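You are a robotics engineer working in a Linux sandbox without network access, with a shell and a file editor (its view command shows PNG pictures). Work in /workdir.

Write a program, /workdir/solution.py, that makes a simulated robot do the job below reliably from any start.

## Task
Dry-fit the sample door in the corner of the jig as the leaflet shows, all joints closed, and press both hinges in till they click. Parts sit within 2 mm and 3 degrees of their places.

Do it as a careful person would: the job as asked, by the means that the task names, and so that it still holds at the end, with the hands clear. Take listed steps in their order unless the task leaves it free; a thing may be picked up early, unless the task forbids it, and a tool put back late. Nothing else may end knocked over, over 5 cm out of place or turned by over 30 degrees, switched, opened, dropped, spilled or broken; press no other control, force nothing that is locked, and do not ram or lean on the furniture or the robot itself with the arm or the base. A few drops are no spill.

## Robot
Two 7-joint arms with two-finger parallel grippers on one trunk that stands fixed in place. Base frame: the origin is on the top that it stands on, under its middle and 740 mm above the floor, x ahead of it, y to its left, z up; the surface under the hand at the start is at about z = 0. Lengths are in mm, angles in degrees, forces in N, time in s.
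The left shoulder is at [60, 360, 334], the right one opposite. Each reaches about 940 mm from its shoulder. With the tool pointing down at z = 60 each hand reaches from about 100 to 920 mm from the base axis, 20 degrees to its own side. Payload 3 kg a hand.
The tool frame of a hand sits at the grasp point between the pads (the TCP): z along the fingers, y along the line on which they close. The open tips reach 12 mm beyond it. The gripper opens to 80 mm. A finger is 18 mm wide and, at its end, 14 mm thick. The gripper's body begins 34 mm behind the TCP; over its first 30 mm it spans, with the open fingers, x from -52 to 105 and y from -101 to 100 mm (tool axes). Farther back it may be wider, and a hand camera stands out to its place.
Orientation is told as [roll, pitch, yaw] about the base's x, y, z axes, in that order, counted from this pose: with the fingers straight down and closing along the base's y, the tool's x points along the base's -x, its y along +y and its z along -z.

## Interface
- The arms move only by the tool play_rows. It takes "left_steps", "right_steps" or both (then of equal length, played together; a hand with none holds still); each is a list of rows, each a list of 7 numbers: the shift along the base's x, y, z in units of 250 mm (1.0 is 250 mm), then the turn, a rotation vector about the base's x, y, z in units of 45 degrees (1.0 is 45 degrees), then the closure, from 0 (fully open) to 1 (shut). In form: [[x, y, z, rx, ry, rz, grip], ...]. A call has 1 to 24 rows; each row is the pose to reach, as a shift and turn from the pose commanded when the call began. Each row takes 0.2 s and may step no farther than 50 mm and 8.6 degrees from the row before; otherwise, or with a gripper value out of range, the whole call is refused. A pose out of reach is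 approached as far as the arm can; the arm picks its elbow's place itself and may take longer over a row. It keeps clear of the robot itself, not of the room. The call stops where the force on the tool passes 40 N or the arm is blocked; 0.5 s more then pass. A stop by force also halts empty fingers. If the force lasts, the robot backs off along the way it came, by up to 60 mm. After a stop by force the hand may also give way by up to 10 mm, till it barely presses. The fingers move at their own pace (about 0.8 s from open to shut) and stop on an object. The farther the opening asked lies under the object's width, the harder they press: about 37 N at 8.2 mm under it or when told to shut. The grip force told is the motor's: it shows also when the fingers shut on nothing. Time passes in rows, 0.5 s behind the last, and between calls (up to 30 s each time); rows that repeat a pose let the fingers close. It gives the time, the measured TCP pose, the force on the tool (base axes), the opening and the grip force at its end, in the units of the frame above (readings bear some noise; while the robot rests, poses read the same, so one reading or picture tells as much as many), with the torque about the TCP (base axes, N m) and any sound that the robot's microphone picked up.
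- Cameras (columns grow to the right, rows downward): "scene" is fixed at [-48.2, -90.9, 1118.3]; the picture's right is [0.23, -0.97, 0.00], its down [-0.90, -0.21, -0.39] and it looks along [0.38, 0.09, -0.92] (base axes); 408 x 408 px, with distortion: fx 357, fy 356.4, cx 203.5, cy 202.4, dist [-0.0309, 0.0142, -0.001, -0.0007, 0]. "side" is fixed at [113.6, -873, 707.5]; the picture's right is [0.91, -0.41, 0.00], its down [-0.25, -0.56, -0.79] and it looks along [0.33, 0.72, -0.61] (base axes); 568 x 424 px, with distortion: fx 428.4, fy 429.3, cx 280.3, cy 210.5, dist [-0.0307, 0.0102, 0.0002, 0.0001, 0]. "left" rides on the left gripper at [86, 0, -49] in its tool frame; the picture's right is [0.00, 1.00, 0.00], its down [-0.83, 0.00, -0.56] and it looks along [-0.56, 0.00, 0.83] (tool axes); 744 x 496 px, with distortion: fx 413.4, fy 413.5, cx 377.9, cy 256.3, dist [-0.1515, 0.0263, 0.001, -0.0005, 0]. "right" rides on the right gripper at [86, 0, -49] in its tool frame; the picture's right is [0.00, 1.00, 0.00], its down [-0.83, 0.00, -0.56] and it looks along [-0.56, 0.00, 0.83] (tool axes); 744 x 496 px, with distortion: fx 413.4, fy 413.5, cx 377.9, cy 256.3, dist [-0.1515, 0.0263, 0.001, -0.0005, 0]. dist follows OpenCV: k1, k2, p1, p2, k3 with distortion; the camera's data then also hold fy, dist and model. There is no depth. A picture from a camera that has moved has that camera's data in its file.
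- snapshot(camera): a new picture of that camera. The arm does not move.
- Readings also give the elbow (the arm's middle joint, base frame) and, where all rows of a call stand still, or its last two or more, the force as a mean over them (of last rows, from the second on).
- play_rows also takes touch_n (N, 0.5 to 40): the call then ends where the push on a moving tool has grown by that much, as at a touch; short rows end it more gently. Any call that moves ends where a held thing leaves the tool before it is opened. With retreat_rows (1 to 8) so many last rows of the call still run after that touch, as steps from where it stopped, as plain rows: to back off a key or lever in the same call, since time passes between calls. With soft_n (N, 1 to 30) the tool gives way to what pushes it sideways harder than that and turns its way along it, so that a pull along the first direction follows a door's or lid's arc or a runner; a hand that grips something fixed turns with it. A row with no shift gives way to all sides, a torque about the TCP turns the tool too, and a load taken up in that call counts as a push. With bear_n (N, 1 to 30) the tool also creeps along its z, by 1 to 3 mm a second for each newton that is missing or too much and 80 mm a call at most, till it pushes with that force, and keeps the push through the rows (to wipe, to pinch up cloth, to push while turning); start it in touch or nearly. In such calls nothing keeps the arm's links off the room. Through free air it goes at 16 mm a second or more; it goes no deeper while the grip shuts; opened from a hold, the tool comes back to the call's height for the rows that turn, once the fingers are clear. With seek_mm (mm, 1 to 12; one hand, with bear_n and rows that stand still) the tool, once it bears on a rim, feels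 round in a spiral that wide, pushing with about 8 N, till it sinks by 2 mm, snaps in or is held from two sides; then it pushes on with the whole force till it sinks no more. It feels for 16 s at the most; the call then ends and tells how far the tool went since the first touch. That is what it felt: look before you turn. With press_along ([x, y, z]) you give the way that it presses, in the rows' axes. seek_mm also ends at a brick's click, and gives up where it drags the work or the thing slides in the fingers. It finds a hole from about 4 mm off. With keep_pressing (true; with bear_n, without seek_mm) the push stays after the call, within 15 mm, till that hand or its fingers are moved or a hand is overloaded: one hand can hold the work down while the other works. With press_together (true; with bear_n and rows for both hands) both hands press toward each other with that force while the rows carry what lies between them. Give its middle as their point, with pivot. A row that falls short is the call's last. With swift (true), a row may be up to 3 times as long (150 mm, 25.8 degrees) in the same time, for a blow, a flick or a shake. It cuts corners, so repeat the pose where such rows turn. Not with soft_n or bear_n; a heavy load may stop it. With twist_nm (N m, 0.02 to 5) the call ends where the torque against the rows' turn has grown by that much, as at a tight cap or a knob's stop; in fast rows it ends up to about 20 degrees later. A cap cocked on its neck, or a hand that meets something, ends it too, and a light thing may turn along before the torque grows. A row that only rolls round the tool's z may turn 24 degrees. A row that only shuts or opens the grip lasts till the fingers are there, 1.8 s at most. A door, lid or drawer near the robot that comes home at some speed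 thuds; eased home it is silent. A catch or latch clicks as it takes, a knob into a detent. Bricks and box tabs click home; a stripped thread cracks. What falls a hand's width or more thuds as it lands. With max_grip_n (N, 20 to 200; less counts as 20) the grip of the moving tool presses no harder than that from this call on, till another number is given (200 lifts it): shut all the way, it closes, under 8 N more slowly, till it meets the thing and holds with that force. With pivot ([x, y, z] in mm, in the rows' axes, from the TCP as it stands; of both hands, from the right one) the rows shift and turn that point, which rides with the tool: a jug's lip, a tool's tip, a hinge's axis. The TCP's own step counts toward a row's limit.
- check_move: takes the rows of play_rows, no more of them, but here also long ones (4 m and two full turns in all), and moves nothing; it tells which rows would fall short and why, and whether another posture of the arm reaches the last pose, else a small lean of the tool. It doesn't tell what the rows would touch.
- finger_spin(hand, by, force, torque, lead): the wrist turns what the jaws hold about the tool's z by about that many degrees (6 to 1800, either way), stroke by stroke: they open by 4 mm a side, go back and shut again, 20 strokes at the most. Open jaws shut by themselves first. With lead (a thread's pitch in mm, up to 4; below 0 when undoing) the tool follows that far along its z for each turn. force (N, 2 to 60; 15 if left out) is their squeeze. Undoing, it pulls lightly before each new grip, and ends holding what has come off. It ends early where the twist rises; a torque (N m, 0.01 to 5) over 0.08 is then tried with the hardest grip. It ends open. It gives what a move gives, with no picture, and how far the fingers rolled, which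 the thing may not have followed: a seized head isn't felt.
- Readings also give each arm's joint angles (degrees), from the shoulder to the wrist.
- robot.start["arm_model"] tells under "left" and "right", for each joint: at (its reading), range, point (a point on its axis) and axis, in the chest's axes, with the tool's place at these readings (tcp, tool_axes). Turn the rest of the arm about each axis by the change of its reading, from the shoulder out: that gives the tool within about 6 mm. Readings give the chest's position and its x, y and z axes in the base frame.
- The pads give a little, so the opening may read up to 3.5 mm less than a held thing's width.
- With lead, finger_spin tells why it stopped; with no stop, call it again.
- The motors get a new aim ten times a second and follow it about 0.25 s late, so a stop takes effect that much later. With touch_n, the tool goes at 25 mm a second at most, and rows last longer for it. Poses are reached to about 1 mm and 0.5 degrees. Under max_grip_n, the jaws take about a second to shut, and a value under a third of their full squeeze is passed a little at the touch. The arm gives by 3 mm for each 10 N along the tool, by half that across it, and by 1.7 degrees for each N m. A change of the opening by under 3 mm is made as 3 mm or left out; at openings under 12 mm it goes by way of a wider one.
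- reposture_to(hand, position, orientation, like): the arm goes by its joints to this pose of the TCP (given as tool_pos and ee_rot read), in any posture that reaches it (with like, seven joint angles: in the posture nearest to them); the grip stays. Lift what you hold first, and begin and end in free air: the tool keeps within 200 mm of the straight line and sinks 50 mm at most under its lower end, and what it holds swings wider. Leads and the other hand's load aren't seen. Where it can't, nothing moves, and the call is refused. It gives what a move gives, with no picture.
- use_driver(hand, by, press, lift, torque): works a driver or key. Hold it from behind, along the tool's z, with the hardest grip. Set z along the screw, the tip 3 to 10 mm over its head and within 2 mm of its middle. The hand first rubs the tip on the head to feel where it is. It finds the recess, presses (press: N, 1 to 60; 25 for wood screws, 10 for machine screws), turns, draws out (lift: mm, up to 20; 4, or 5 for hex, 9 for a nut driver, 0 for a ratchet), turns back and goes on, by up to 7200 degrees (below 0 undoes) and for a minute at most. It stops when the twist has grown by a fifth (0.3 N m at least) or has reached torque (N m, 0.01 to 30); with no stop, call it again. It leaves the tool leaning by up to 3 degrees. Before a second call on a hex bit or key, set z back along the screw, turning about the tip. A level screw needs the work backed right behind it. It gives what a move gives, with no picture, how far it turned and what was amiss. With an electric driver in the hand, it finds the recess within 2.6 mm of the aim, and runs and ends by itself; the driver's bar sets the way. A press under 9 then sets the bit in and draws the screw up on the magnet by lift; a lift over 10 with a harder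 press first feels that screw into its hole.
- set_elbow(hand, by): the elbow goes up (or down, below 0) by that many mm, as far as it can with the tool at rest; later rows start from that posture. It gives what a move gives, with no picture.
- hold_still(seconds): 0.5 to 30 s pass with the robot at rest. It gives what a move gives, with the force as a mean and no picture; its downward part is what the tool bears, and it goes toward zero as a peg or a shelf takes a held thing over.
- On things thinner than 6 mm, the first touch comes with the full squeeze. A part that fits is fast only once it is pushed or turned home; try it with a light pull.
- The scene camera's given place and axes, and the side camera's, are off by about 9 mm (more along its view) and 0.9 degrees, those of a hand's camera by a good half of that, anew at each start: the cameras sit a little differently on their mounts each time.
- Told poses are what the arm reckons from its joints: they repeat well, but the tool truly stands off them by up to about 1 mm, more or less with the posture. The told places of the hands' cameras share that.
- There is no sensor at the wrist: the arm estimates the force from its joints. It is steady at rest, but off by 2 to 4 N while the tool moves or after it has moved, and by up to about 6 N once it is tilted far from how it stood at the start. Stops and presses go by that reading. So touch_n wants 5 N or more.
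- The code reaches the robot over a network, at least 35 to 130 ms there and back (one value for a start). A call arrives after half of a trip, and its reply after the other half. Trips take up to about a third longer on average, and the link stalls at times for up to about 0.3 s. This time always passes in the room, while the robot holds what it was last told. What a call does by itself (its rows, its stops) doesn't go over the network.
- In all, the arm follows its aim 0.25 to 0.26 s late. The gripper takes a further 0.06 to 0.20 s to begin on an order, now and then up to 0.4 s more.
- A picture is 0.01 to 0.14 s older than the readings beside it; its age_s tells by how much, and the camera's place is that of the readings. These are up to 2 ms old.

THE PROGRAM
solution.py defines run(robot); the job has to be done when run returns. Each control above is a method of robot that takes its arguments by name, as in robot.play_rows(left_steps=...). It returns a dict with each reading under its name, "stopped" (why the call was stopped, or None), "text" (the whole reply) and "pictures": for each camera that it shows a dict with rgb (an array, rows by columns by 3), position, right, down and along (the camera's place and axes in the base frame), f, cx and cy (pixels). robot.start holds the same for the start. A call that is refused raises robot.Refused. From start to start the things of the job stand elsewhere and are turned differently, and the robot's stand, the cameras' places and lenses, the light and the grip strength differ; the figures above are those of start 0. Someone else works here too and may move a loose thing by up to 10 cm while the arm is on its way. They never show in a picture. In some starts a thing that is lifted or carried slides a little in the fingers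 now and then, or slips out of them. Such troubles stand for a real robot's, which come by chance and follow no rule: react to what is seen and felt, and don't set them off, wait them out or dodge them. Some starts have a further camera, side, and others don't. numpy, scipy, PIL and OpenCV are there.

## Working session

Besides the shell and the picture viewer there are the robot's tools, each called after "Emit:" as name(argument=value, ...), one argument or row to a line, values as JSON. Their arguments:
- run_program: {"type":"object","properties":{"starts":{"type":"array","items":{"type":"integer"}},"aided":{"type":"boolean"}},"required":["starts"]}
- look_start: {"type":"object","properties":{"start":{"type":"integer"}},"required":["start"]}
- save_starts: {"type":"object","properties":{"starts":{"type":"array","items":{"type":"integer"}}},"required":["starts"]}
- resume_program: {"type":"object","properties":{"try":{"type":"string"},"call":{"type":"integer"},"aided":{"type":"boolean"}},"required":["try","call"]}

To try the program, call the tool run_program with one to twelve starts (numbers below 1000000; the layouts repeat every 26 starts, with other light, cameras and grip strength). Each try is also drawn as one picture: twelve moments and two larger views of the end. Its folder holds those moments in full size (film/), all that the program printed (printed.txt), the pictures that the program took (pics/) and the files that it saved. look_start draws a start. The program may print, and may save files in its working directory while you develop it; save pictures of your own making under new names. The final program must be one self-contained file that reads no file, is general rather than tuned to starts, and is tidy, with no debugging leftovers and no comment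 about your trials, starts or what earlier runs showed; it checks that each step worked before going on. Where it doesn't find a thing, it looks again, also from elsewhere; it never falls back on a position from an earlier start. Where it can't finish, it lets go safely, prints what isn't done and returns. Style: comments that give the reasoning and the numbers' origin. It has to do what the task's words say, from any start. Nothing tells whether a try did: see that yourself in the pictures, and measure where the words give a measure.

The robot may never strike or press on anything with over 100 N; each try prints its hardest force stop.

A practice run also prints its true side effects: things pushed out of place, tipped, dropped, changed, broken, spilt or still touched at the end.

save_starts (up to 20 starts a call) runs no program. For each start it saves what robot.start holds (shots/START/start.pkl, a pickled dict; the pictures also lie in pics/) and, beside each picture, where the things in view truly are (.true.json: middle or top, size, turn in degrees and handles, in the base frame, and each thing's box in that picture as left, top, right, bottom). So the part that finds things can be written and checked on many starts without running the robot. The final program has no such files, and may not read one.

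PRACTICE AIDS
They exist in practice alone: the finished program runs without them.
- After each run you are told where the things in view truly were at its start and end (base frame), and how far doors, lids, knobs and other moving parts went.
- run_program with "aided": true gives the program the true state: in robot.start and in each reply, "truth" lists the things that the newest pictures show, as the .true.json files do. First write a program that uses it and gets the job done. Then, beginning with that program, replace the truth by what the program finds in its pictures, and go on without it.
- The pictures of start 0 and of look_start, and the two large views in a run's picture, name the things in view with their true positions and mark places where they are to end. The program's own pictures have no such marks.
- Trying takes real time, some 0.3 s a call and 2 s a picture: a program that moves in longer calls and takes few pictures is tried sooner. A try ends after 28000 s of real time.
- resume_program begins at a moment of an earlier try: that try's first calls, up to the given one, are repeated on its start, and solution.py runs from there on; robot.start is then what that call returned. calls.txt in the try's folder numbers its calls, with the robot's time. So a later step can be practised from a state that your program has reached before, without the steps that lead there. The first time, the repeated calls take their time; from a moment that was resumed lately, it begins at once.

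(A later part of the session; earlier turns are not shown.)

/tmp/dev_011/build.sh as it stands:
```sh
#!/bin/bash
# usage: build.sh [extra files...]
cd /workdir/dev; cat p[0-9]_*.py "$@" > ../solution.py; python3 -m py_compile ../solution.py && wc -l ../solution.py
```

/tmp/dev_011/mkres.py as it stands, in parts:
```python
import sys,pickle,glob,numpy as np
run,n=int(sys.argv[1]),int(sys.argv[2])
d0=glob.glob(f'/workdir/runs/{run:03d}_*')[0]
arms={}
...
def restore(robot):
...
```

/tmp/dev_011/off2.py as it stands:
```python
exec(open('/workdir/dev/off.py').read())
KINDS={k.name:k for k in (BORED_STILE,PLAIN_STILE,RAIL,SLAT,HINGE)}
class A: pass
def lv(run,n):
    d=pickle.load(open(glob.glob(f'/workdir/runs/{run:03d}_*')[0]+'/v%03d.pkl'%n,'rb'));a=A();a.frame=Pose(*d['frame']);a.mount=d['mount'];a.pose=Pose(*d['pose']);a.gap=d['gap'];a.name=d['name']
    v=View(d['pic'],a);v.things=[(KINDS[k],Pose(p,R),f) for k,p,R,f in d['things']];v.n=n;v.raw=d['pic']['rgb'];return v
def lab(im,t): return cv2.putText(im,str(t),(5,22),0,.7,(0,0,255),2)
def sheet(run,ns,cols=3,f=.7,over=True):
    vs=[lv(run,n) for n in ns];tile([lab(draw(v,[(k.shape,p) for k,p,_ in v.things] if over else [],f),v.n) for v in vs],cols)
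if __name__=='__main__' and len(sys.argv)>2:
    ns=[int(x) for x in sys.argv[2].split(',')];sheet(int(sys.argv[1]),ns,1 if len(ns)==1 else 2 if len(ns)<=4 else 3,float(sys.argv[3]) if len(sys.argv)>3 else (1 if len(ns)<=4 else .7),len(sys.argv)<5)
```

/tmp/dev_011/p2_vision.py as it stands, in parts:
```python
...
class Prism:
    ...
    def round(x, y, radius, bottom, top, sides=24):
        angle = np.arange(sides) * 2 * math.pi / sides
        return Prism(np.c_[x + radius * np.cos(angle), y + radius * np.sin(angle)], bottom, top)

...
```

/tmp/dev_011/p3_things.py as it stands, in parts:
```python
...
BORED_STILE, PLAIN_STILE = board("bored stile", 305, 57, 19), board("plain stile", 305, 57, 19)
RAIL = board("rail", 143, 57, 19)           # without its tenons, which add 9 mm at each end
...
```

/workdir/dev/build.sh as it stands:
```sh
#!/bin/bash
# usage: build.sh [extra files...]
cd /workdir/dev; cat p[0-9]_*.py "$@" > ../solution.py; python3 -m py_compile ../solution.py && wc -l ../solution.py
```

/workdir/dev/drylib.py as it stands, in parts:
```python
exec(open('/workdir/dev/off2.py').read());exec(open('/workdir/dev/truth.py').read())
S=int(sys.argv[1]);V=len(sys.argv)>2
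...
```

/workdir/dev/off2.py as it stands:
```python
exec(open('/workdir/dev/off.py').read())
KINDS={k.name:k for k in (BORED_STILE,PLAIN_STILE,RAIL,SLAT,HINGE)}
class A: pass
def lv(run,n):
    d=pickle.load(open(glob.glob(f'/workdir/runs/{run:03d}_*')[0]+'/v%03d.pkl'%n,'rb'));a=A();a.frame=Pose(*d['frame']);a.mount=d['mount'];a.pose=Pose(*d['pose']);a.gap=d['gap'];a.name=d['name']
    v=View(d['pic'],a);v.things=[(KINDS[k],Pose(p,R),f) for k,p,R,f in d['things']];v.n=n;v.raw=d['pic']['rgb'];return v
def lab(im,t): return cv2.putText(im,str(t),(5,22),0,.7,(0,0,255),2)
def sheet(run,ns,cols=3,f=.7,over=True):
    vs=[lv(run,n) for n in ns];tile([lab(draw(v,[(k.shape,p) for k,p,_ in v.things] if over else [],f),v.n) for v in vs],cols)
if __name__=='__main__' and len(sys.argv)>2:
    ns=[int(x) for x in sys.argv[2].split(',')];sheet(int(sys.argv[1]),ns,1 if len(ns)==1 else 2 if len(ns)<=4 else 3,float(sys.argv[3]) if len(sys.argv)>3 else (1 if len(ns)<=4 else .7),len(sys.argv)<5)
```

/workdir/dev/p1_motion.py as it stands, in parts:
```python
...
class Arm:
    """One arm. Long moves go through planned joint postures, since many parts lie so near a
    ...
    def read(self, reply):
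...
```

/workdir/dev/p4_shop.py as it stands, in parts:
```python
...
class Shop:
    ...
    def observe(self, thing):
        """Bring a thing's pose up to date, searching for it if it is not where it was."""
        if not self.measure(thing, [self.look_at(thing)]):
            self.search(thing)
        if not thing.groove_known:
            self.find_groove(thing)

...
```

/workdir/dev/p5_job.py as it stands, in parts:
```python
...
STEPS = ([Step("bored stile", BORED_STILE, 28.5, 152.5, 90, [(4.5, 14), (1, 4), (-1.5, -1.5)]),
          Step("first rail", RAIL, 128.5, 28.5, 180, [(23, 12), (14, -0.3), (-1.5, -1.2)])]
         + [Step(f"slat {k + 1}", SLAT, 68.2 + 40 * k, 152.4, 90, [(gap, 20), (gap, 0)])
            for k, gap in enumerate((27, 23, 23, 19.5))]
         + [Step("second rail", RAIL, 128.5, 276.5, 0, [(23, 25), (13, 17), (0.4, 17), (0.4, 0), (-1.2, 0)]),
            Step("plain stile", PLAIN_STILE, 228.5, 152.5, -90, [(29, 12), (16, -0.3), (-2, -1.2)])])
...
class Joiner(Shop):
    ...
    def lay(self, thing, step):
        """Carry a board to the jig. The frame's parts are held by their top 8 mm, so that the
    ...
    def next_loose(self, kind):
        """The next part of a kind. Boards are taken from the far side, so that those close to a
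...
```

```bash
cd /workdir && cut -c1-170 runs/013_start26/printed.txt | head -120
```

```text
  fit calibrate [1, 2, 3, 4, 5, 6, 7] [ -7.  -22.6   0. ] y0.1 t0.0 moved [-0.  0.  0.] s0.99 w0.97 k0.13 [2.27, -1.32, 6.31, -0.18, 0.66, -0.33]
  fit calibrate [8, 9, 10, 11, 12, 13, 14] [ -7.  -23.2   0. ] y0.2 t0.0 moved [-0.  -0.1  0. ] s0.91 w0.77 k0.16 [2.38, -0.53, -1.98, -0.1, 0.1, -0.1]
  fit find_leaflet [15] [-46.3 159.7   0. ] y89.6 t63.0 moved [-2.3 -0.3  0. ] s0.52 w0.17 k1.13 
 found bored stile [165.  -74.6  19. ] y-1.2 t0.0
 found plain stile [ 119.8 -192.7   19. ] y0.1 t0.0
 found rail [  39.9 -271.7   19. ] y-0.0 t0.0
 found rail [ 259.5 -285.6   19. ] y173.7 t0.0
 found slat [166.3 494.5  18. ] y86.8 t0.0
 found slat [236.2 489.4  18. ] y88.1 t0.0
 found slat [ 96.1 496.1  18. ] y88.0 t0.0
 found slat [ 26.2 501.2  18. ] y86.9 t0.0
 found hinge [-149.7  433.4   17.5] y112.7 t107.5
 found hinge [-81.3 579.8  17.5] y-38.4 t107.5
 groove bored stile [165.8 -74.4  19. ] y178.9 t0.0
t138 bored stile offset [137.31, -226.94, -12.0] yaw 88.86  t0.0
 > lay
  gap0 r t156 aim [167.9 -74.8  23. ] d [0.  0.1 0.2] F [2.3 1.3 0.3] gap 56.7 J [57, 40, 6, 112, -8, 30, -110]  
t171 bored stile offset [3.5, 14.83, 0.0] yaw 0.33  t0.0
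 > slide [0. 0.] False
  gap0 r t178 aim [ 32.  167.3  38.4] d [-0.3  0.4 -0. ] F [ 1.1  1.6 -0.4] gap 56.4 J [41, 27, -4, 134, 5, 20, -57]  
t187 bored stile offset [0.03, 0.21, 0.0] yaw -0.06  t0.0
 groove rail [  40.4 -270.9   19. ] y-179.9 t0.0
t198 first rail offset [-88.14, -299.38, -12.0] yaw 0.13  t0.0
 > lay
  fit measure [27] [  40.3 -271.4   19. ] y-179.9 t0.0 moved [-0.  -0.5  0. ] s0.86 w0.00 k0.19 
  gap0 l t207 aim [  40.3 -271.4   23. ] d [-0.4 -0.  -0. ] F [1.2 0.5 1.6] gap 56.4 J [-10, 20, 4, 153, -12, 7, -174]  
t223 first rail offset [23.46, 12.01, 0.0] yaw 0.23  t0.0
 > slide [0. 0.] False
  gap0 l t231 aim [152.   40.5  38.4] d [ 0.  -0.7 -0.1] F [2.1 0.5 0.4] gap 56.2 J [36, 18, 6, 152, -11, 10, 54]  
  fit measure [29] [128.5  28.5  31. ] y-180.0 t0.0 moved [ 0. -0.  0.] s0.90 w0.75 k0.34 
  fit measure [29] [128.3  29.   32.8] y179.8 t0.8 moved [-0.3  0.5  1.8] s0.86 w0.00 k1.39 
t241 first rail offset [0.03, -0.01, 0.0] yaw 0.03  t0.0
t249 slat 1 offset [-41.6, 348.81, -6.6] yaw -3.18  t0.0
 > lay
  fit measure [31] [ 25.8 501.1  18. ] y86.7 t0.0 moved [-0.8 -0.1  0. ] s0.85 w0.66 k0.66 
  gap0 r t258 aim [ 25.8 501.1  21.5] d [0.  0.1 0.3] F [ 1.7 -0.9 -0.4] gap 39.1 J [1, 22, -3, 150, 8, 8, 83]  
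t278 slat 1 offset [26.65, -0.47, 0.0] yaw 0.00  t0.0
 > push 0 [0. 0.]
t291 slat 1 offset [-0.55, -0.21, 0.0] yaw -0.15  t0.0
t294 slat 2 offset [-11.9, 343.6, -6.6] yaw -1.95  t0.0
 > lay
  fit measure [35] [ 96.3 496.9  18. ] y88.0 t0.0 moved [0.  0.9 0. ] s0.88 w0.74 k0.59 
  gap0 r t306 aim [ 96.3 496.9  21.5] d [ 0.   0.2 -0.5] F [ 0.8  0.4 -1. ] gap 39.1 J [-91, 53, 65, 153, -93, 46, -34]  
t327 slat 2 offset [22.8, -0.22, 0.0] yaw -0.15  t0.0
 > push 0 [0. 0.]
t340 slat 2 offset [-0.42, 0.03, 0.0] yaw -0.18  t0.0
t342 slat 3 offset [18.06, 342.43, -6.6] yaw -3.20  t0.0
 > lay
  fit measure [39] [166.2 494.6  18. ] y86.7 t0.0 moved [-0.1 -0.3  0. ] s0.92 w0.83 k0.60 
  gap0 r t356 aim [166.2 494.6  21.5] d [-0.1 -0.   0.1] F [1.9 1.8 1.4] gap 39.1 J [-16, 24, 23, 149, 133, -12, -36]  
t377 slat 3 offset [22.47, 0.14, 0.0] yaw -0.07  t0.0
 > push 0 [0. 0.]
t390 slat 3 offset [-0.76, 0.19, 0.0] yaw -0.06  t0.0
t392 slat 4 offset [47.9, 337.17, -6.6] yaw -1.99  t0.0
 > lay
  fit measure [43] [235.6 489.4  18. ] y88.0 t0.0 moved [-0.5 -0.1  0. ] s0.85 w0.67 k0.51 
  gap0 r t406 aim [236.1 504.4  23.1] d [0.5 0.  0.1] F [1.9 0.2 2.3] gap 39.0 J [-51, 22, 10, 162, -122, -6, -188]  
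  fit anchor [44] [ 0.9 -0.3  0. ] y0.0 t0.0 moved [ 0.9 -0.3  0. ] s0.93 w0.92 k0.40 
  fit measure [44] [207.1 151.5  24.6] y-89.7 t0.0 moved [-1. -1.  0.] s0.92 w0.00 k0.57 
t426 slat 4 offset [18.87, -0.91, 0.0] yaw 0.26  t0.0
 > push 0 [0. 0.]
t444 slat 4 offset [-0.56, 0.92, 0.0] yaw 0.15  t0.0
 > push 1 [0.4 0. ]
t464 slat 4 offset [-0.87, -0.13, 0.0] yaw 0.28  t0.0
  fit measure [48] [ 262.6 -284.2   19. ] y175.7 t0.0 moved [2.8 1.5 0. ] s0.43 w0.00 k0.87 
 groove rail [ 259.8 -285.7   19. ] y-6.2 t0.0
t476 second rail offset [131.29, -562.19, -12.0] yaw -6.20  t0.0
 > lay
  fit measure [49] [ 261.  -285.6   19. ] y-6.2 t0.0 moved [1.2 0.  0. ] s0.86 w0.00 k0.24 
  gap0 r t491 aim [ 246.  -284.    25.6] d [ 0.  -0.1  0.3] F [ 1.6  1.3 -0.3] gap 56.4 J [62, 80, 22, 37, 2, 71, 73]  
  fit anchor [50] [ 0.9 -0.1  0. ] y0.0 t0.0 moved [ 0.9 -0.1  0. ] s0.88 w0.88 k0.56 
t506 second rail offset [22.45, 25.43, 0.0] yaw 0.16  t0.0
 > slide [0. 0.] False
  gap0 l t520 aim [150.9 301.9  38.4] d [0.  0.1 0.3] F [ 0.7 -2.1  1. ] gap 56.2 J [55, 39, 7, 109, -9, 32, 68]  
  move l t525 aim [128.9 284.6  38.4] d [-0.   0.   0.6] F [-0.9  0.4 -0.8] gap 56.2 J [52, 39, 7, 110, -8, 31, 65] stopped in row 5 (left hand): the force on the tool ch
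  move l t527 aim [127.3 276.5  38.4] d [1.7 7.5 2.1] F [ 0.8 19.4 -2.4] gap 56.2 J [52, 38, 8, 111, -8, 30, 65]  
t541 second rail offset [1.1, 8.45, 0.0] yaw -0.26  t0.0
 > slide [-0.8  0. ] True
  gap0 l t552 aim [129.6 285.   38.4] d [-0.3 -0.2 -0.3] F [-0.2  0.   1.2] gap 56.2 J [54, 39, 5, 110, -7, 32, 64]  
  move l t559 aim [128.1 284.5  38.4] d [-0.1  0.   1.1] F [ 1.8  0.8 -1.5] gap 56.2 J [54, 38, 6, 110, -6, 31, 64] stopped in row 5 (left hand): the force on the tool ch
  move l t560 aim [126.5 276.5  38.4] d [1.4 7.6 1.9] F [ 3.2 19.1 -3.7] gap 56.2 J [53, 38, 6, 111, -6, 30, 63]  
t573 second rail offset [-0.04, 8.49, 0.0] yaw -0.23  t0.0
 > slide [-0.7  0. ] True
  gap0 l t584 aim [128.5 285.   38.4] d [-0.4  0.3 -0.2] F [ 0.7 -1.9  0.3] gap 56.2 J [54, 39, 6, 110, -7, 32, 64]  
  move l t590 aim [128.2 284.4  38.4] d [0.5 0.  0.6] F [ 0.2  2.9 -1.5] gap 56.2 J [53, 38, 6, 111, -7, 31, 64] stopped in row 5 (left hand): the force on the tool chang
  move l t592 aim [126.6 276.5  38.4] d [2.  7.7 1.8] F [ 0.8 19.3 -2. ] gap 56.2 J [53, 38, 6, 111, -7, 30, 64]  
t603 second rail offset [0.87, 8.46, 0.0] yaw -0.20  t0.0
 > slide [-1.4  0. ] True
  gap0 l t616 aim [129.4 285.   38.4] d [0.2 0.2 0.4] F [ 0.2 -0.3  0.2] gap 56.2 J [54, 39, 6, 110, -7, 32, 64]  
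  move l t623 aim [127.5 284.5  38.4] d [1.  0.  0.6] F [0.6 2.5 0.9] gap 56.2 J [54, 38, 6, 110, -7, 31, 64] stopped in row 5 (left hand): the force on the tool changed 
  move l t624 aim [127.6 284.6  38.4] d [ 0.9 -0.2  0.9] F [1.1 2.3 1.1] gap 56.2 J [53, 38, 6, 111, -6, 31, 64] stopped in row 5 (left hand): the force on the tool chang
t635 second rail offset [0.01, 8.52, 0.0] yaw -0.11  t0.0
 > slide [-1.4  0. ] True
  gap0 l t648 aim [128.5 285.   38.4] d [-0.4  0.2  0.3] F [ 2.4 -1.7  1.1] gap 56.2 J [54, 39, 6, 110, -7, 32, 64]  
  move l t655 aim [127.5 284.4  38.4] d [0.4 0.  0.5] F [1.3 2.3 0.8] gap 56.2 J [53, 38, 6, 110, -6, 31, 64] stopped in row 5 (left hand): the force on the tool changed 
  move l t657 aim [125.9 276.5  38.4] d [2.2 7.7 1.8] F [ 2.2 20.   0.7] gap 56.2 J [53, 38, 6, 111, -6, 30, 64]  
t669 second rail offset [-0.07, 8.29, 0.0] yaw -0.30  t0.0
 > slide [-1.3  0. ] True
  gap0 l t683 aim [128.4 284.8  38.4] d [ 0.2 -0.2  0.6] F [-0.9 -0.9  0.6] gap 56.2 J [54, 39, 6, 110, -7, 32, 64]  
  move l t689 aim [127.6 284.5  38.4] d [0.7 0.  0.6] F [ 1.7  2.5 -2.4] gap 56.2 J [54, 38, 6, 111, -6, 31, 64] stopped in row 5 (left hand): the force on the tool chang
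  move l t691 aim [126.  276.5  38.4] d [2.5 7.5 1.8] F [ 1.5 18.7 -3.7] gap 56.2 J [53, 38, 6, 111, -6, 30, 63]  
t704 second rail offset [-0.01, 8.38, 0.0] yaw -0.31  t0.0
 > slide [-1.3  0. ] True
  gap0 l t717 aim [128.5 284.9  38.4] d [ 0.2 -0.1 -0. ] F [ 1.7 -2.   1.8] gap 56.2 J [54, 39, 6, 110, -7, 32, 64]  
  move l t724 aim [127.6 284.3  38.4] d [0.8 0.  0.2] F [1.4 1.9 0.3] gap 56.2 J [53, 38, 6, 110, -6, 31, 64] stopped in row 5 (left hand): the force on the tool changed 
  move l t726 aim [126.  276.5  38.4] d [2.4 7.5 2.4] F [ 2.2 20.2 -2.1] gap 56.2 J [53, 38, 6, 111, -6, 30, 64]  
t738 second rail offset [-0.15, 8.55, 0.0] yaw -0.07  t0.0
 > slide [-1.2  0. ] True
  gap0 l t753 aim [128.4 285.1  38.4] d [ 0.2 -0.3  0.4] F [-0.9 -0.4  0.3] gap 56.2 J [54, 39, 6, 110, -7, 32, 64]  
  move l t759 aim [127.7 284.4  38.4] d [0.9 0.  0.6] F [ 1.   2.9 -3.6] gap 56.2 J [54, 38, 6, 111, -6, 31, 64] stopped in row 5 (left hand): the force on the tool chang
  move l t761 aim [126.1 276.5  38.4] d [2.5 7.5 2.1] F [ 1.9 21.1 -2.8] gap 56.2 J [54, 38, 6, 111, -6, 30, 64]  
t773 second rail offset [-0.05, 8.37, 0.0] yaw -0.24  t0.0
 > slide [-1.2  0. ] True
  gap0 l t785 aim [128.4 284.9  38.4] d [-0.3  0.  -0.3] F [ 0.4 -2.2  0.4] gap 56.2 J [54, 39, 6, 110, -7, 32, 64]  
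  move l t791 aim [127.7 284.4  38.4] d [0.3 0.  0.3] F [ 1.   0.9 -0.7] gap 56.2 J [54, 38, 6, 110, -6, 31, 64] stopped in row 5 (left hand): the force on the tool chang
  move l t793 aim [126.1 276.5  38.4] d [2.  7.8 2. ] F [ 1.6 18.8 -2.2] gap 56.2 J [53, 38, 6, 111, -6, 30, 64]  
t806 second rail offset [-0.15, 8.81, 0.0] yaw -0.04  t0.0
 > slide [-1.1  0. ] True
  gap0 l t819 aim [128.4 285.3  38.4] d [ 0.   0.2 -0.1] F [ 0.6 -1.7  1. ] gap 56.2 J [54, 39, 6, 110, -6, 32, 64]  
  move l t826 aim [127.8 284.3  38.4] d [0.3 0.  0.5] F [ 2.   1.9 -2.5] gap 56.2 J [54, 38, 6, 111, -6, 31, 64] stopped in row 5 (left hand): the force on the tool chang
```

```bash
cd /workdir && cut -c1-170 runs/013_start21/printed.txt | grep -n "" | sed -n '1,200p' | awk -F: '$1>60' | head -90
```

```text
61: > lay
62:  gap0 l t499 aim [316.4 478.6  26.6] d [ 0.1  0.1 -0.3] F [ 0.4 -1.4  0.2] gap 38.8 J [60, 38, 13, 122, -33, 11, -157]  
63:  fit measure [46] [207.5 152.5  24.6] y-90.0 t0.0 moved [-0.3 -0.3  0. ] s0.86 w0.00 k0.52 
64:t519 slat 4 offset [19.46, 1.48, -1.73] yaw -0.04  t3.6
65: > push 0 [0. 0.]
66:t536 slat 4 offset [-0.48, 0.84, 0.0] yaw 0.43  t0.0
67: > push 1 [0.3 0. ]
68:t549 slat 4 offset [-0.22, -0.1, 0.0] yaw 0.29  t0.0
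69: groove rail [ 186.7 -270.    19. ] y-171.1 t0.0
70:t561 second rail offset [58.22, -546.48, -12.0] yaw -171.07  t0.0
71: > lay
72:  gap0 l t574 aim [ 187.8 -268.8   24.6] d [-0.3 -0.1  0.4] F [-0.3 -1.4 -0.8] gap 56.4 J [-86, 24, 31, 154, -133, 4, -96]  
73:t593 second rail offset [22.47, 25.46, 0.0] yaw 0.12  t0.0
74: > slide [0. 0.] False
75:  gap0 l t601 aim [151.  302.   38.4] d [ 0.1 -0.   0.3] F [-0.2 -1.5  0.6] gap 56.1 J [60, 25, -4, 136, 6, 18, 50]  
76:t613 second rail offset [0.03, 0.6, 0.0] yaw 0.18  t0.0
77:  fit measure [55] [ 206.4 -168.5   19. ] y-1.4 t0.0 moved [0.  0.3 0. ] s1.00 w1.00 k63.25 
78: groove plain stile [ 206.4 -168.7   19. ] y178.6 t0.0
79:t621 plain stile offset [-22.06, -321.23, -12.0] yaw -91.43  t0.0
80: > lay
81:  fit measure [56] [ 206.3 -168.1   19. ] y178.6 t0.0 moved [-0.1  0.7  0. ] s1.00 w1.00 k63.25 
82:  gap0 l t633 aim [ 191.3 -167.7   24.6] d [-0.4  0.5 -0.1] F [ 0.2 -0.8 -1.2] gap 56.4 J [-76, 22, 38, 160, -142, 9, -80]  
83:  fit anchor [57] [ 0.  -0.4  0. ] y0.0 t0.0 moved [ 0.  -0.4  0. ] s0.41 w0.41 k63.25 
84:t654 plain stile offset [28.01, 12.96, 0.0] yaw 0.13  t0.0
85: > slide [0. 0.] False
86:  gap0 r t669 aim [256.5 165.5  38.4] d [-0.1  0.3  0.4] F [0.7 1.5 0.3] gap 56.4 J [54, 25, 11, 137, -15, 18, -12]  
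87:  fit anchor [58] [0.2 0.3 0. ] y-0.0 t0.0 moved [0.2 0.3 0. ] s0.76 w0.76 k0.69 
88:t680 plain stile offset [-1.13, 0.26, 0.0] yaw 0.69  t0.0
89: > slide [ 0.8 -0.2] False
90:  gap0 r t687 aim [227.4 152.8  38.4] d [-0.  -0.1  0.4] F [-0.7  1.8 -0.7] gap 56.4 J [62, 27, 3, 133, -4, 20, -23]  
91:  fit anchor [59] [0.  0.2 0. ] y0.0 t0.0 moved [0.  0.2 0. ] s0.76 w0.76 k0.65 
92:t695 plain stile offset [-1.23, 0.22, 0.0] yaw 0.69  t0.0
93: > slide [ 1.6 -0.3] False
94:  gap0 r t702 aim [227.3 152.7  38.4] d [ 0.1  0.5 -0.3] F [-0.2  0.6  0.7] gap 56.4 J [62, 27, 3, 133, -3, 20, -23]  
95:  fit anchor [60] [-0.1  0.4  0. ] y-0.0 t0.0 moved [-0.1  0.4  0. ] s0.76 w0.76 k0.67 
96:t710 plain stile offset [-0.69, 0.17, 0.0] yaw 0.46  t0.0
97:  fit anchor [61] [0.4 0.1 0. ] y0.0 t0.0 moved [0.4 0.1 0. ] s0.76 w0.76 k0.67 
98:  fit measure [61] [ 27.9 152.9  31. ] y90.1 t0.0 moved [-0.7  0.2  0. ] s1.00 w1.00 k63.25 
99:  fit measure [61] [128.4  28.4  31. ] y179.9 t0.0 moved [-0.2 -1.2  0. ] s0.97 w0.97 k63.25 
100:  fit measure [61] [130.9 259.7  31. ] y29.9 t0.0 moved [  2.4 -17.4   0. ] s0.11 w0.00 k1.02 
101:  fit measure [61] [129.4 254.4  31.8] y29.4 t8.8 moved [-1.5 -5.3  0.8] s0.38 w0.07 k3.78 
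102:  TROUBLE the door's frame is not clearly seen
103:  fit anchor [62] [0.3 0.1 0. ] y-0.0 t0.0 moved [0.3 0.1 0. ] s0.76 w0.76 k0.65 
104:  fit measure [62] [ 27.9 152.9  31. ] y90.0 t0.0 moved [-0.1  0.1  0. ] s1.00 w1.00 k63.25 
105:  fit measure [62] [128.2  28.4  31. ] y180.0 t0.0 moved [-0.2  0.   0. ] s0.97 w0.97 k63.25 
106:  fit measure [62] [129.6 261.   31. ] y32.5 t0.0 moved [  1.1 -16.1   0. ] s0.13 w0.03 k1.21 
107:  fit measure [62] [130.1 254.6  36.7] y22.8 t19.1 moved [ 0.5 -6.4  5.7] s0.44 w0.07 k3.70 
108:  TROUBLE the door's frame is not clearly seen
109:  fit anchor [63] [0.3 0.  0. ] y0.0 t0.0 moved [0.3 0.  0. ] s0.76 w0.76 k0.65 
110:  fit measure [63] [ 28. 153.  31.] y90.0 t0.0 moved [0.1 0.  0. ] s1.00 w1.00 k63.25 
111:  fit measure [63] [128.   28.5  31. ] y180.0 t0.0 moved [-0.2  0.2  0. ] s0.97 w0.97 k63.25 
112:  fit measure [63] [129.2 260.9  31. ] y32.6 t0.0 moved [  0.7 -16.2   0. ] s0.11 w0.00 k1.05 
113:  fit measure [63] [130.4 256.2  31.1] y30.6 t10.8 moved [ 1.2 -4.7  0.1] s0.39 w0.07 k3.39 
114:  TROUBLE the door's frame is not clearly seen
115:  fit anchor [64] [0.3 0.2 0. ] y-0.0 t0.0 moved [0.3 0.2 0. ] s0.76 w0.76 k0.68 
116:  fit measure [64] [ 28. 153.  31.] y90.0 t0.0 moved [0.  0.1 0. ] s1.00 w1.00 k63.25 
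117:  fit measure [64] [127.9  28.4  31. ] y179.9 t0.0 moved [-0.  -0.2  0. ] s0.97 w0.97 k63.25 
118:  fit measure [64] [128.9 260.6  31. ] y32.8 t0.0 moved [  0.4 -16.5   0. ] s0.12 w0.00 k1.27 
119:  fit measure [64] [128.3 255.6  31.3] y28.7 t12.3 moved [-0.6 -5.   0.3] s0.37 w0.06 k3.94 
120:  TROUBLE the door's frame is not clearly seen
121:  fit anchor [65] [0.5 0.6 0. ] y-0.1 t0.0 moved [0.5 0.6 0. ] s0.68 w0.68 k0.78 
122:  fit measure [65] [124.8  28.2  31. ] y-179.9 t0.0 moved [-3.1 -0.2  0. ] s1.00 w1.00 k63.25 
123:  fit measure [65] [127.4 256.1  31. ] y40.7 t0.0 moved [ -1.1 -21.    0. ] s0.13 w0.09 k1.21 
124:  fit measure [65] [129.6 253.8  27.7] y29.8 t0.1 moved [ 2.2 -2.4 -3.3] s0.39 w0.06 k4.18 
125:  TROUBLE the door's frame is not clearly seen
126:  fit anchor [66] [-0.2 -0.1  0. ] y-0.0 t0.0 moved [-0.2 -0.1  0. ] s0.75 w0.75 k0.63 
127:  fit measure [66] [ 28.1 153.2  31. ] y90.0 t0.0 moved [-0.3  0.8  0. ] s1.00 w1.00 k1.71 
128:  fit measure [66] [124.8  28.5  31. ] y179.9 t0.0 moved [-0.   0.3  0. ] s0.81 w0.00 k63.25 
129:  fit measure [66] [124.8  28.6  31.2] y179.4 t1.0 moved [0.  0.1 0.2] s0.81 w0.00 k63.25 
130:  TROUBLE the door's frame is not clearly seen
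131:  fit anchor [67] [-0.7 -0.1  0. ] y-0.0 t0.0 moved [-0.7 -0.1  0. ] s0.75 w0.75 k0.67 
132:  fit measure [67] [ 28.3 153.1  31. ] y90.1 t0.0 moved [ 0.3 -0.1  0. ] s1.00 w1.00 k1.71 
133:  fit measure [67] [124.7  28.7  31. ] y179.9 t0.0 moved [-0.1  0.6  0. ] s0.79 w0.00 k63.25 
134:  fit measure [67] [124.7  28.6  30.8] y179.6 t0.7 moved [-0.  -0.1 -0.2] s0.79 w0.00 k63.25 
135:  TROUBLE the door's frame is not clearly seen
136:  fit anchor [68] [-1.  -0.3  0. ] y0.0 t0.0 moved [-1.  -0.3  0. ] s0.73 w0.73 k0.65 
137:  fit measure [68] [126.8  28.8  31. ] y179.9 t0.0 moved [2.  0.7 0. ] s0.79 w0.00 k46.04 
138:  fit measure [68] [126.8  28.7  29.6] y179.6 t1.2 moved [-0.  -0.1 -1.4] s0.84 w0.00 k63.25 
139:  TROUBLE the door's frame is not clearly seen
140:  fit anchor [69] [-0.4 -0.   0. ] y-0.0 t0.0 moved [-0.4 -0.   0. ] s0.75 w0.75 k0.65 
141:  fit measure [69] [ 28.2 153.2  31. ] y90.0 t0.0 moved [0.1 0.  0. ] s1.00 w1.00 k1.71 
142:  fit measure [69] [124.7  28.5  31. ] y179.9 t0.0 moved [-0.1  0.3  0. ] s0.81 w0.00 k63.25 
143:  fit measure [69] [124.7  28.5  31.1] y179.6 t0.7 moved [0.  0.  0.1] s0.81 w0.00 k63.25 
144:  TROUBLE the door's frame is not clearly seen
145:  fit anchor [70] [-0.4  0.1  0. ] y-0.0 t0.0 moved [-0.4  0.1  0. ] s0.75 w0.75 k0.72 
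146:  fit measure [70] [ 28.2 153.   31. ] y90.0 t0.0 moved [-0.  -0.2  0. ] s1.00 w1.00 k1.71 
147:  fit measure [70] [129.7 261.   31. ] y22.8 t0.0 moved [  1.2 -16.1   0. ] s0.13 w0.09 k1.60 
148:  fit measure [70] [134.8 249.2  54.9] y16.1 t29.9 moved [  5.  -11.8  23.9] s0.47 w0.06 k2.61 
149:  TROUBLE the door's frame is not clearly seen
150:  fit anchor [71] [0.3 0.1 0. ] y0.1 t0.0 moved [0.3 0.1 0. ] s0.63 w0.63 k0.67 
```

```bash
cd /workdir && python3 dev/off2.py 13 1 >/dev/null 2>&1; ls runs/013_start21 | head -5; sed -i "s#glob.glob(f'/workdir/runs/{run:03d}_\*')\[0\]#rundir(run)#" dev/off2.py && python3 - <<'E'
s=open('/workdir/dev/off2.py').read()
s=s.replace("class A: pass","class A: pass\ndef rundir(run):\n    a,_,b=str(run).partition('_');return glob.glob(f'/workdir/runs/{int(a):03d}_'+(f'start{b}' if b else '*'))[0]").replace("sheet(int(sys.argv[1])","sheet(sys.argv[1]")
open('/workdir/dev/off2.py','w').write(s)
s=open('/workdir/dev/mkres.py').read()
s=s.replace("run,n=int(sys.argv[1]),int(sys.argv[2])\nd0=glob.glob(f'/workdir/runs/{run:03d}_*')[0]","a,_,b=sys.argv[1].partition('_');n=int(sys.argv[2])\nd0=glob.glob(f'/workdir/runs/{int(a):03d}_'+(f'start{b}' if b else '*'))[0]")
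open('/workdir/dev/mkres.py','w').write(s)
E
python3 dev/off2.py 13_21 53,54,57,58,60,61 0.8 x; cp /tmp/l.png /tmp/l1.png;  python3 dev/off2.py 13_26 47,48,49,50 1 x
```

```text
calls.txt
film
film.png
pics
printed.txt
```

View /tmp/l1.png

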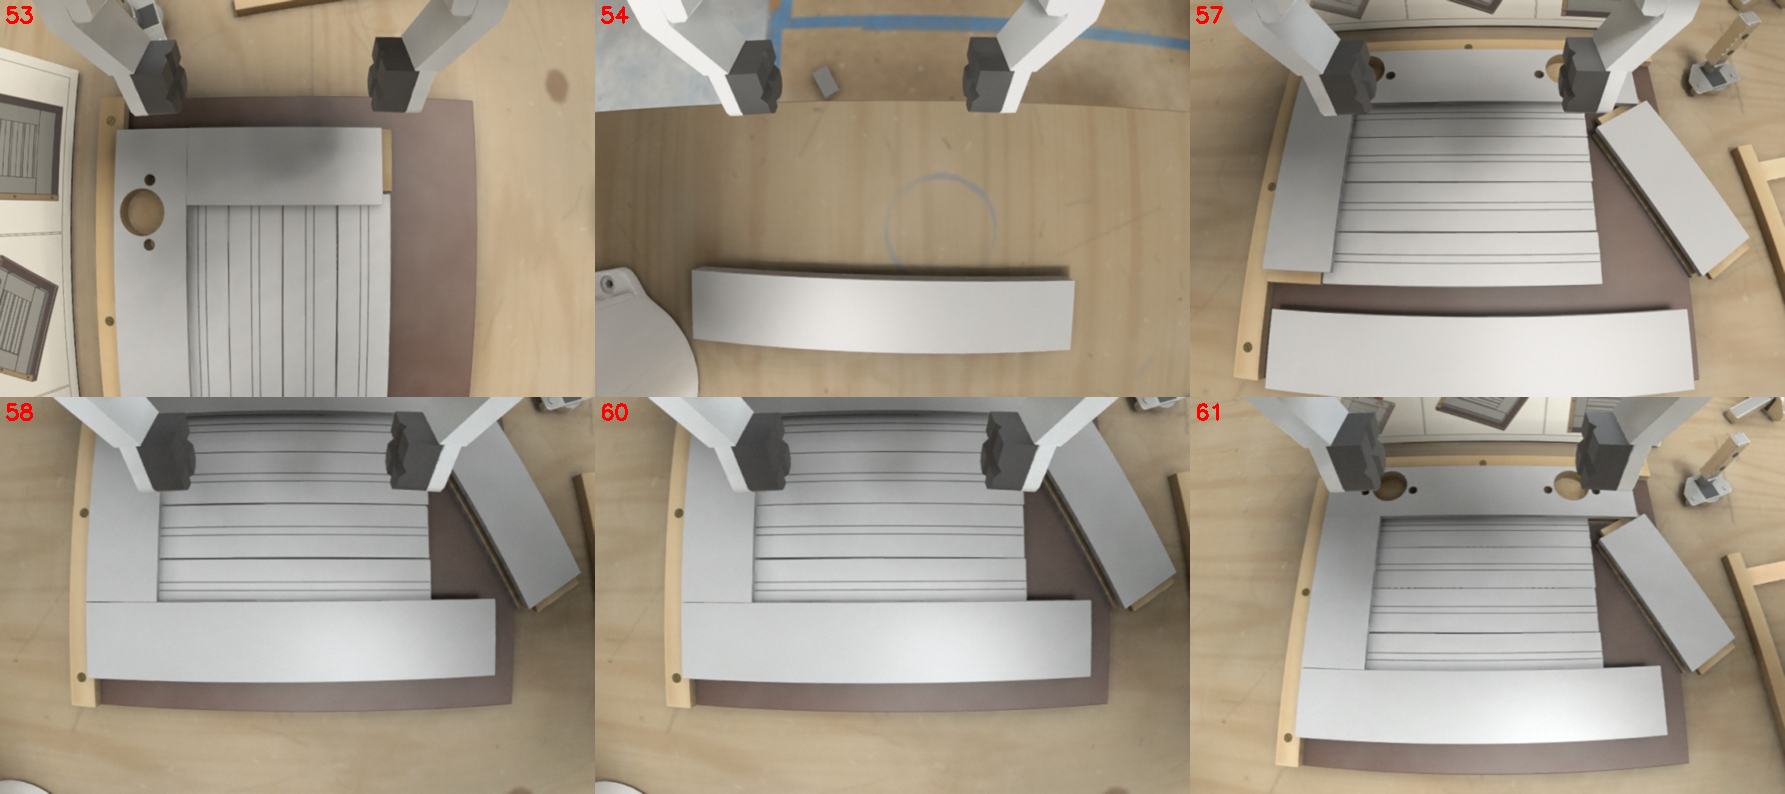

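View /tmp/l.png

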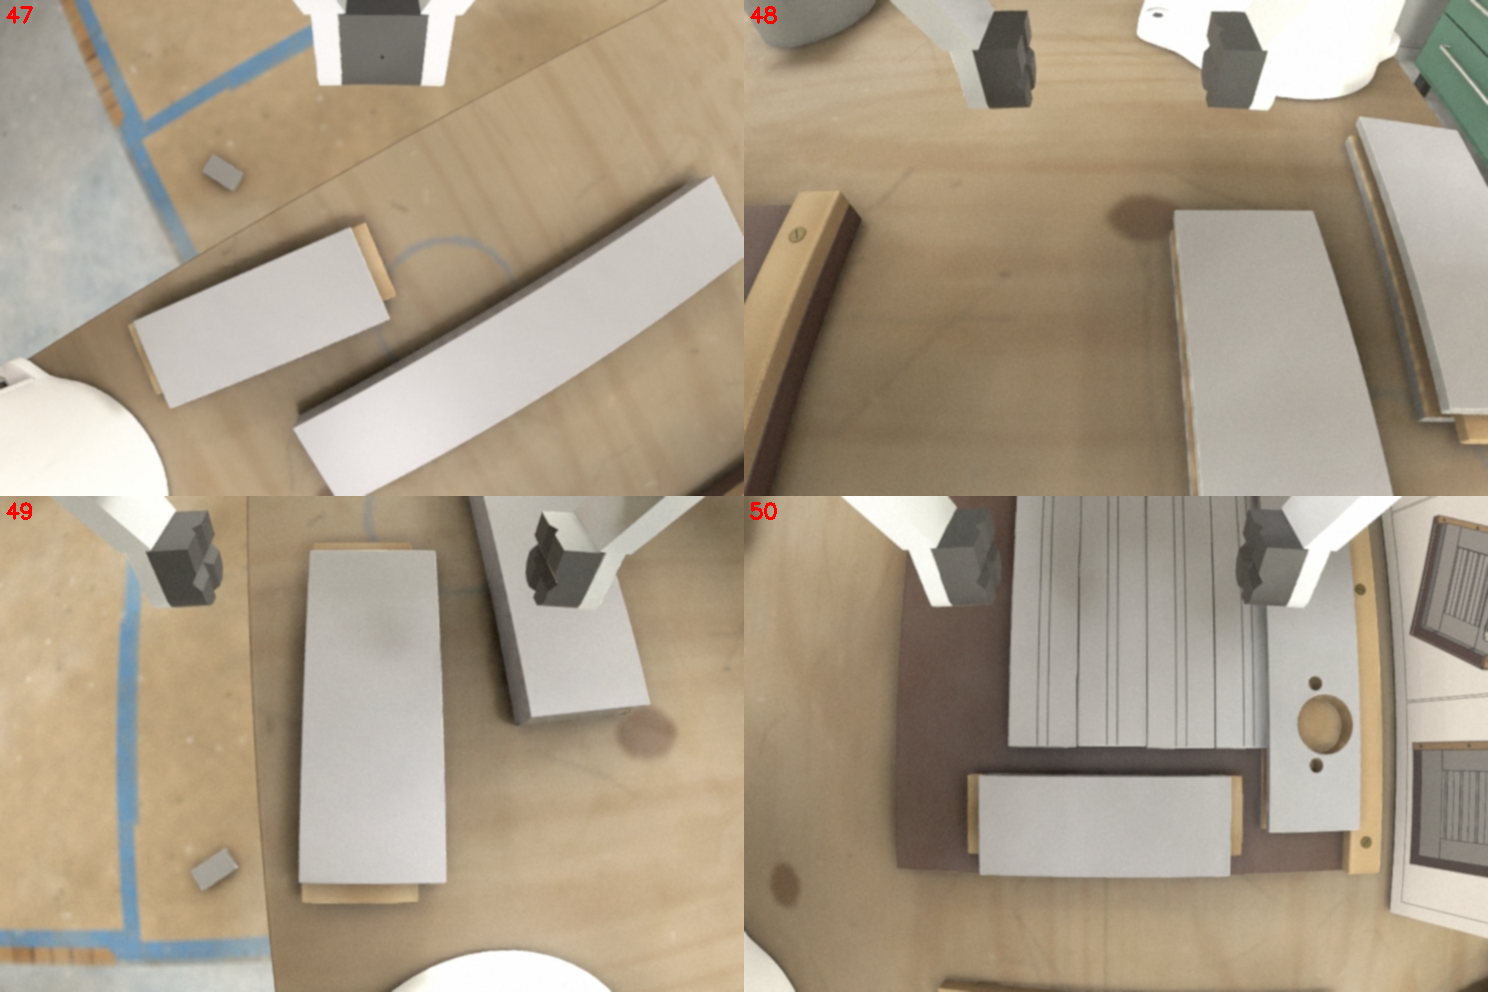

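```bash
cd /workdir && ls runs/013_start21/film; awk '$0 ~ /./' runs/013_start21/calls.txt | sed -n '1,3p'; grep -n "" runs/013_start21/calls.txt | awk '{print}' | sed -n '425,475p' | cut -c1-150
```

```text
00_0s.png
01_28s.png
02_65s.png
03_100s.png
04_144s.png
05_200s.png
06_248s.png
07_343s.png
08_475s.png
09_586s.png
10_687s.png
11_781s.png
1 1.2 s play_rows
2 2.3 s play_rows
3 4.0 s reposture_to
425:425 616.5 s reposture_to
426:426 618.6 s reposture_to
427:427 618.7 s snapshot
428:428 620.6 s reposture_to
429:429 620.6 s snapshot
430:430 622.5 s reposture_to
431:431 624.1 s reposture_to
432:432 625.8 s reposture_to
433:433 627.4 s reposture_to
434:434 628.6 s play_rows
435:435 628.6 s snapshot
436:436 630.1 s play_rows
437:437 631.6 s play_rows
438:438 633.2 s play_rows
439:439 634.8 s play_rows
440:440 636.8 s reposture_to
441:441 638.4 s reposture_to
442:442 639.9 s reposture_to
443:443 641.0 s reposture_to
444:444 642.0 s play_rows
445:445 643.4 s play_rows
446:446 644.9 s play_rows
447:447 646.5 s play_rows
448:448 647.3 s play_rows
449:449 648.2 s play_rows
450:450 650.4 s reposture_to
451:451 652.1 s reposture_to
452:452 653.8 s reposture_to
453:453 653.9 s snapshot
454:454 655.9 s reposture_to
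455:455 658.3 s reposture_to
456:456 660.9 s reposture_to
457:457 663.5 s reposture_to
458:458 664.9 s play_rows
459:459 666.3 s play_rows
460:460 668.7 s play_rows
461:461 670.3 s play_rows
462:462 672.7 s play_rows
463:463 674.9 s play_rows
464:464 675.6 s play_rows
465:465 676.6 s play_rows
466:466 678.0 s reposture_to
467:467 679.5 s reposture_to
468:468 679.6 s snapshot
469:469 681.1 s reposture_to
470:470 682.6 s reposture_to
471:471 683.9 s play_rows
472:472 685.4 s play_rows
473:473 687.3 s play_rows
474:474 688.4 s play_rows
475:475 690.0 s play_rows
```

```bash
cd /workdir && grep snapshot runs/013_start21/calls.txt | sed -n '52,56p'; python3 dev/mkres.py 13_21 53 > /tmp/state.py; cat > /tmp/m2.py <<'E'
def run(robot):
    j=restore(robot)
    rail=[t for t in j.loose if t.kind is RAIL][0];rail.groove_known=True;j.loose.remove(rail);j.fitted.append(rail)
    last=[None]
    old=Arm.read
    def rd(self,reply):
        old(self,reply)
        o=robot.snapshot(camera='scene');tr=o['truth'];tr=tr['things'] if isinstance(tr,dict) else tr
        s=[(t['centre'],t['yaw']) for t in tr if t['name']=='door rail' and t['centre'][1]<100]
        print('%.1f'%o['time'],self.name,self.pose.p.round(),s if s!=last[0] else '');last[0]=s
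    Arm.read=rd
    t=j.next_loose(PLAIN_STILE);j.observe(t);j.lay(t,STEPS[7]);j.observe(t)
E
dev/build.sh dbg.py /tmp/state.py /tmp/m2.py
```

```text
390 569.1 s snapshot
408 593.5 s snapshot
423 613.0 s snapshot
427 618.7 s snapshot
429 620.6 s snapshot
1673 ../solution.py
```

Emit:
resume_program(
  try="013_start21",
  call=423,
  aided=true,
)

```text
start 21: the program crashed; ended at 615 s after 2 calls; force stops 0; side effects: none; picture: runs/014_start21/film.png
truly, at the start (base frame, mm): bored stile middle [350.0, 349.0, 10.0], turned 0.0 degrees; door rail middle [312.0, 529.0, 10.0], turned 9.0 degrees; door rail middle [557.0, 510.0, 10.0], turned 21.0 degrees; plain stile middle [293.0, 428.0, 10.0], turned -1.0 degrees; beaded slat middle [194.0, -265.0, 15.0], turned -80.0 degrees; beaded slat middle [263.0, -255.0, 15.0], turned -81.0 degrees; beaded slat middle [332.0, -241.0, 15.0], turned -80.0 degrees; beaded slat middle [401.0, -231.0, 15.0], turned -81.0 degrees; cup hinge middle [495.0, -147.0, 42.0], turned -70.0 degrees; cup hinge middle [637.0, -265.0, 9.0], turned -154.0 degrees; leaflet middle [654.0, 103.0, 133.0], turned -90.0 degrees; palm sander switch middle [898.0, -318.0, 223.0], turned to -0.0 degrees (shut 0.0, open 50.0); battery pack middle [930.0, -280.0, 297.0], turned -130.0 degrees; palm sander middle [957.0, -247.0, 221.0], turned -130.0 degrees; sander pad middle [930.0, -280.0, 166.0], turned to -0.0 degrees (shut 0.0, open 360.0); moisture meter power button middle [895.0, 30.0, 191.0], slid to -0.0 (shut 0.0, open 3.0)
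truly, at the end (base frame, mm): bored stile middle [472.0, 107.0, 22.0], turned -90.0 degrees; door rail middle [372.0, -17.0, 22.0], turned -180.0 degrees; door rail middle [372.0, 231.0, 22.0], turned 0.0 degrees; plain stile middle [293.0, 428.0, 10.0], turned -1.0 degrees; beaded slat middle [313.0, 107.0, 21.0], turned 90.0 degrees; beaded slat middle [354.0, 108.0, 21.0], turned -90.0 degrees; beaded slat middle [394.0, 107.0, 21.0], turned -90.0 degrees; beaded slat middle [434.0, 107.0, 21.0], turned -90.0 degrees; cup hinge middle [495.0, -147.0, 42.0], turned -70.0 degrees; cup hinge middle [637.0, -265.0, 9.0], turned -154.0 degrees; leaflet middle [654.0, 103.0, 133.0], turned -90.0 degrees; leg mount middle [387.0, -552.0, 28.0], turned 0.0 degrees; leg mount middle [273.0, -552.0, 28.0], turned 0.0 degrees; leg mount middle [387.0, -472.0, 28.0], turned 0.0 degrees; leg mount middle [273.0, -472.0, 28.0], turned 0.0 degrees; drilled board middle [330.0, -512.0, 10.0], turned -90.0 degrees
truly, parts that move: palm sander switch turns from 0 (shut) to 50 (open) degrees: -0 at the start, -0 to -0 on the way, -0 at the end; sander pad turns from 0 (shut) to 360 (open) degrees: -0 at the start, -0 to -0 on the way, -0 at the end; moisture meter power button slides from 0 (shut) to 3 (open) mm: -0 at the start, -0 to -0 on the way, -0 at the end; line laser switch turns from 0 (shut) to 50 (open) degrees: -0 at the start, -0 to -0 on the way, -0 at the end
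Traceback (most recent call last):
  File "solution.py", line 1673, in run
    t=j.next_loose(PLAIN_STILE);j.observe(t);j.lay(t,STEPS[7]);j.observe(t)
                                ~~~~~~~~~^^^
  File "solution.py", line 1605, in new
    r=old(self,*a,**k);after(self,r,*a,**k);return r
  File "solution.py", line 1080, in observe
    if not self.measure(thing, [self.look_at(thing)]):
                                ~~~~~~~~~~~~^^^^^^^
  File "solution.py", line 1073, in look_at
    view = self.look_down(points + (JIG_MIDDLE - points.mean(0)) * (0.3, 0.3, 0) * on_jig, height, arms)
  File "solution.py", line 882, in look_down
    return self.look(points, eyes, arms, floor)
           ~~~~~~~~~^^^^^^^^^^^^^^^^^^^^^^^^^^^
  File "solution.py", line 875, in look
    arm.travel(poses, floor)
    ~~~~~~~~~~^^^^^^^^^^^^^^
  File "solution.py", line 338, in travel
    self.reposture(start + (stop - start) * k / pieces)
    ~~~~~~~~~~~~~~^^^^^^^^^^^^^^^^^^^^^^^^^^^^^^^^^^^^^
  File "solution.py", line 352, in reposture
    self.read(reply)
    ~~~~~~~~~^^^^^^^
  File "solution.py", line 1671, in rd
    print('%.1f'%o['time'],self.name,self.pose.p.round(),s if s!=last[0] else '');last[0]=s
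                 ~^^^^^^^^
KeyError: 'time'
```

```bash
cd /workdir && sed -i "s/o\['time'\]/reply['time']/" /tmp/m2.py && dev/build.sh dbg.py /tmp/state.py /tmp/m2.py
```

```text
1673 ../solution.py
```

Emit:
resume_program(
  try="013_start21",
  call=423,
  aided=true,
)

```text
start 21: the program ran to its end; ended at 655 s after 56 calls; force stops 0; side effects: none; picture: runs/015_start21/film.png
truly, at the start (base frame, mm): bored stile middle [350.0, 349.0, 10.0], turned 0.0 degrees; door rail middle [312.0, 529.0, 10.0], turned 9.0 degrees; door rail middle [557.0, 510.0, 10.0], turned 21.0 degrees; plain stile middle [293.0, 428.0, 10.0], turned -1.0 degrees; beaded slat middle [194.0, -265.0, 15.0], turned -80.0 degrees; beaded slat middle [263.0, -255.0, 15.0], turned -81.0 degrees; beaded slat middle [332.0, -241.0, 15.0], turned -80.0 degrees; beaded slat middle [401.0, -231.0, 15.0], turned -81.0 degrees; cup hinge middle [495.0, -147.0, 42.0], turned -70.0 degrees; cup hinge middle [637.0, -265.0, 9.0], turned -154.0 degrees; leaflet middle [654.0, 103.0, 133.0], turned -90.0 degrees; palm sander switch middle [898.0, -318.0, 223.0], turned to -0.0 degrees (shut 0.0, open 50.0); battery pack middle [930.0, -280.0, 297.0], turned -130.0 degrees; palm sander middle [957.0, -247.0, 221.0], turned -130.0 degrees; sander pad middle [930.0, -280.0, 166.0], turned to -0.0 degrees (shut 0.0, open 360.0); moisture meter power button middle [895.0, 30.0, 191.0], slid to -0.0 (shut 0.0, open 3.0)
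truly, at the end (base frame, mm): bored stile middle [472.0, 107.0, 22.0], turned -90.0 degrees; door rail middle [375.0, -66.0, 22.0], turned -156.0 degrees; door rail middle [372.0, 231.0, 22.0], turned 0.0 degrees; plain stile middle [244.0, 94.0, 22.0], turned 90.0 degrees; beaded slat middle [313.0, 107.0, 21.0], turned 90.0 degrees; beaded slat middle [354.0, 108.0, 21.0], turned -90.0 degrees; beaded slat middle [394.0, 107.0, 21.0], turned -90.0 degrees; beaded slat middle [434.0, 107.0, 21.0], turned -90.0 degrees; cup hinge middle [495.0, -147.0, 42.0], turned -70.0 degrees; cup hinge middle [637.0, -265.0, 9.0], turned -154.0 degrees; leaflet middle [654.0, 103.0, 133.0], turned -90.0 degrees; leg mount middle [387.0, -552.0, 28.0], turned 0.0 degrees; leg mount middle [273.0, -552.0, 28.0], turned 0.0 degrees; slat rest middle [297.0, -247.0, 6.0], turned -80.0 degrees; leg mount middle [387.0, -472.0, 28.0], turned 0.0 degrees; leg mount middle [273.0, -472.0, 28.0], turned 0.0 degrees
truly, parts that move: palm sander switch turns from 0 (shut) to 50 (open) degrees: -0 at the start, -0 to -0 on the way, -0 at the end; sander pad turns from 0 (shut) to 360 (open) degrees: -0 at the start, -0 to -0 on the way, -0 at the end; moisture meter power button slides from 0 (shut) to 3 (open) mm: -0 at the start, -0 to -0 on the way, -0 at the end
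614.8 left [ 35.  43. 177.] [([372.0, -17.0, 22.0], -180.0)]
616.7 left [  83. -170.  177.] 
618.9 left [ 206. -293.  173.] 
620.8 left [162. -35.  57.] 
  fit measure [2] [ 206.4 -168.4   19. ] y-1.4 t0.0 moved [-0.   0.4  0. ] s1.00 w1.00 k63.25 
 groove plain stile [ 206.4 -168.7   19. ] y178.6 t0.0
t621 plain stile offset [-22.1, -321.21, -12.0] yaw -91.39  t0.0
 > lay
622.7 left [  98. -108.   67.] 
624.4 left [  66. -139.   88.] 
626.2 left [  97. -148.  100.] 
627.9 left [ 191. -169.   99.] 
629.1 left [ 191. -169.   99.] 
  fit measure [3] [ 206.3 -168.    19. ] y178.6 t0.0 moved [-0.1  0.7  0. ] s1.00 w1.00 k63.25 
630.7 left [ 192. -168.   46.] 
632.2 left [ 191. -168.   24.] 
634.0 left [ 191. -168.   24.] 
  gap0 l t634 aim [ 191.3 -167.6   24.6] d [ 0.1  0.  -0.2] F [-0.7 -0.9  0.1] gap 56.4 J [-76, 23, 38, 160, -142, 9, -80]  
635.6 left [ 191. -168.   80.] 
637.7 left [126.  33.  99.] 
639.3 left [ 99. 109.  93.] 
641.0 left [143. 163.  94.] [([375.0, -66.0, 22.0], -156.0)]
642.1 left [258. 149.  77.] 
643.2 left [258. 149.  57.] 
644.6 left [258. 150.  43.] 
646.2 left [258. 150.  37.] 
647.4 left [258. 150.  36.] 
648.3 left [258. 150.  48.] 
649.3 left [258. 149. 111.] 
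651.5 left [ 89. 101. 150.] 
653.4 left [122. 114. 159.] 
655.1 left [152. 163. 189.] 
  fit anchor [4] [ 0.  -0.1  0. ] y0.1 t0.0 moved [ 0.  -0.1  0. ] s0.36 w0.36 k63.25 
t655 plain stile offset [28.44, 13.4, 0.0] yaw -0.03  t0.0
```

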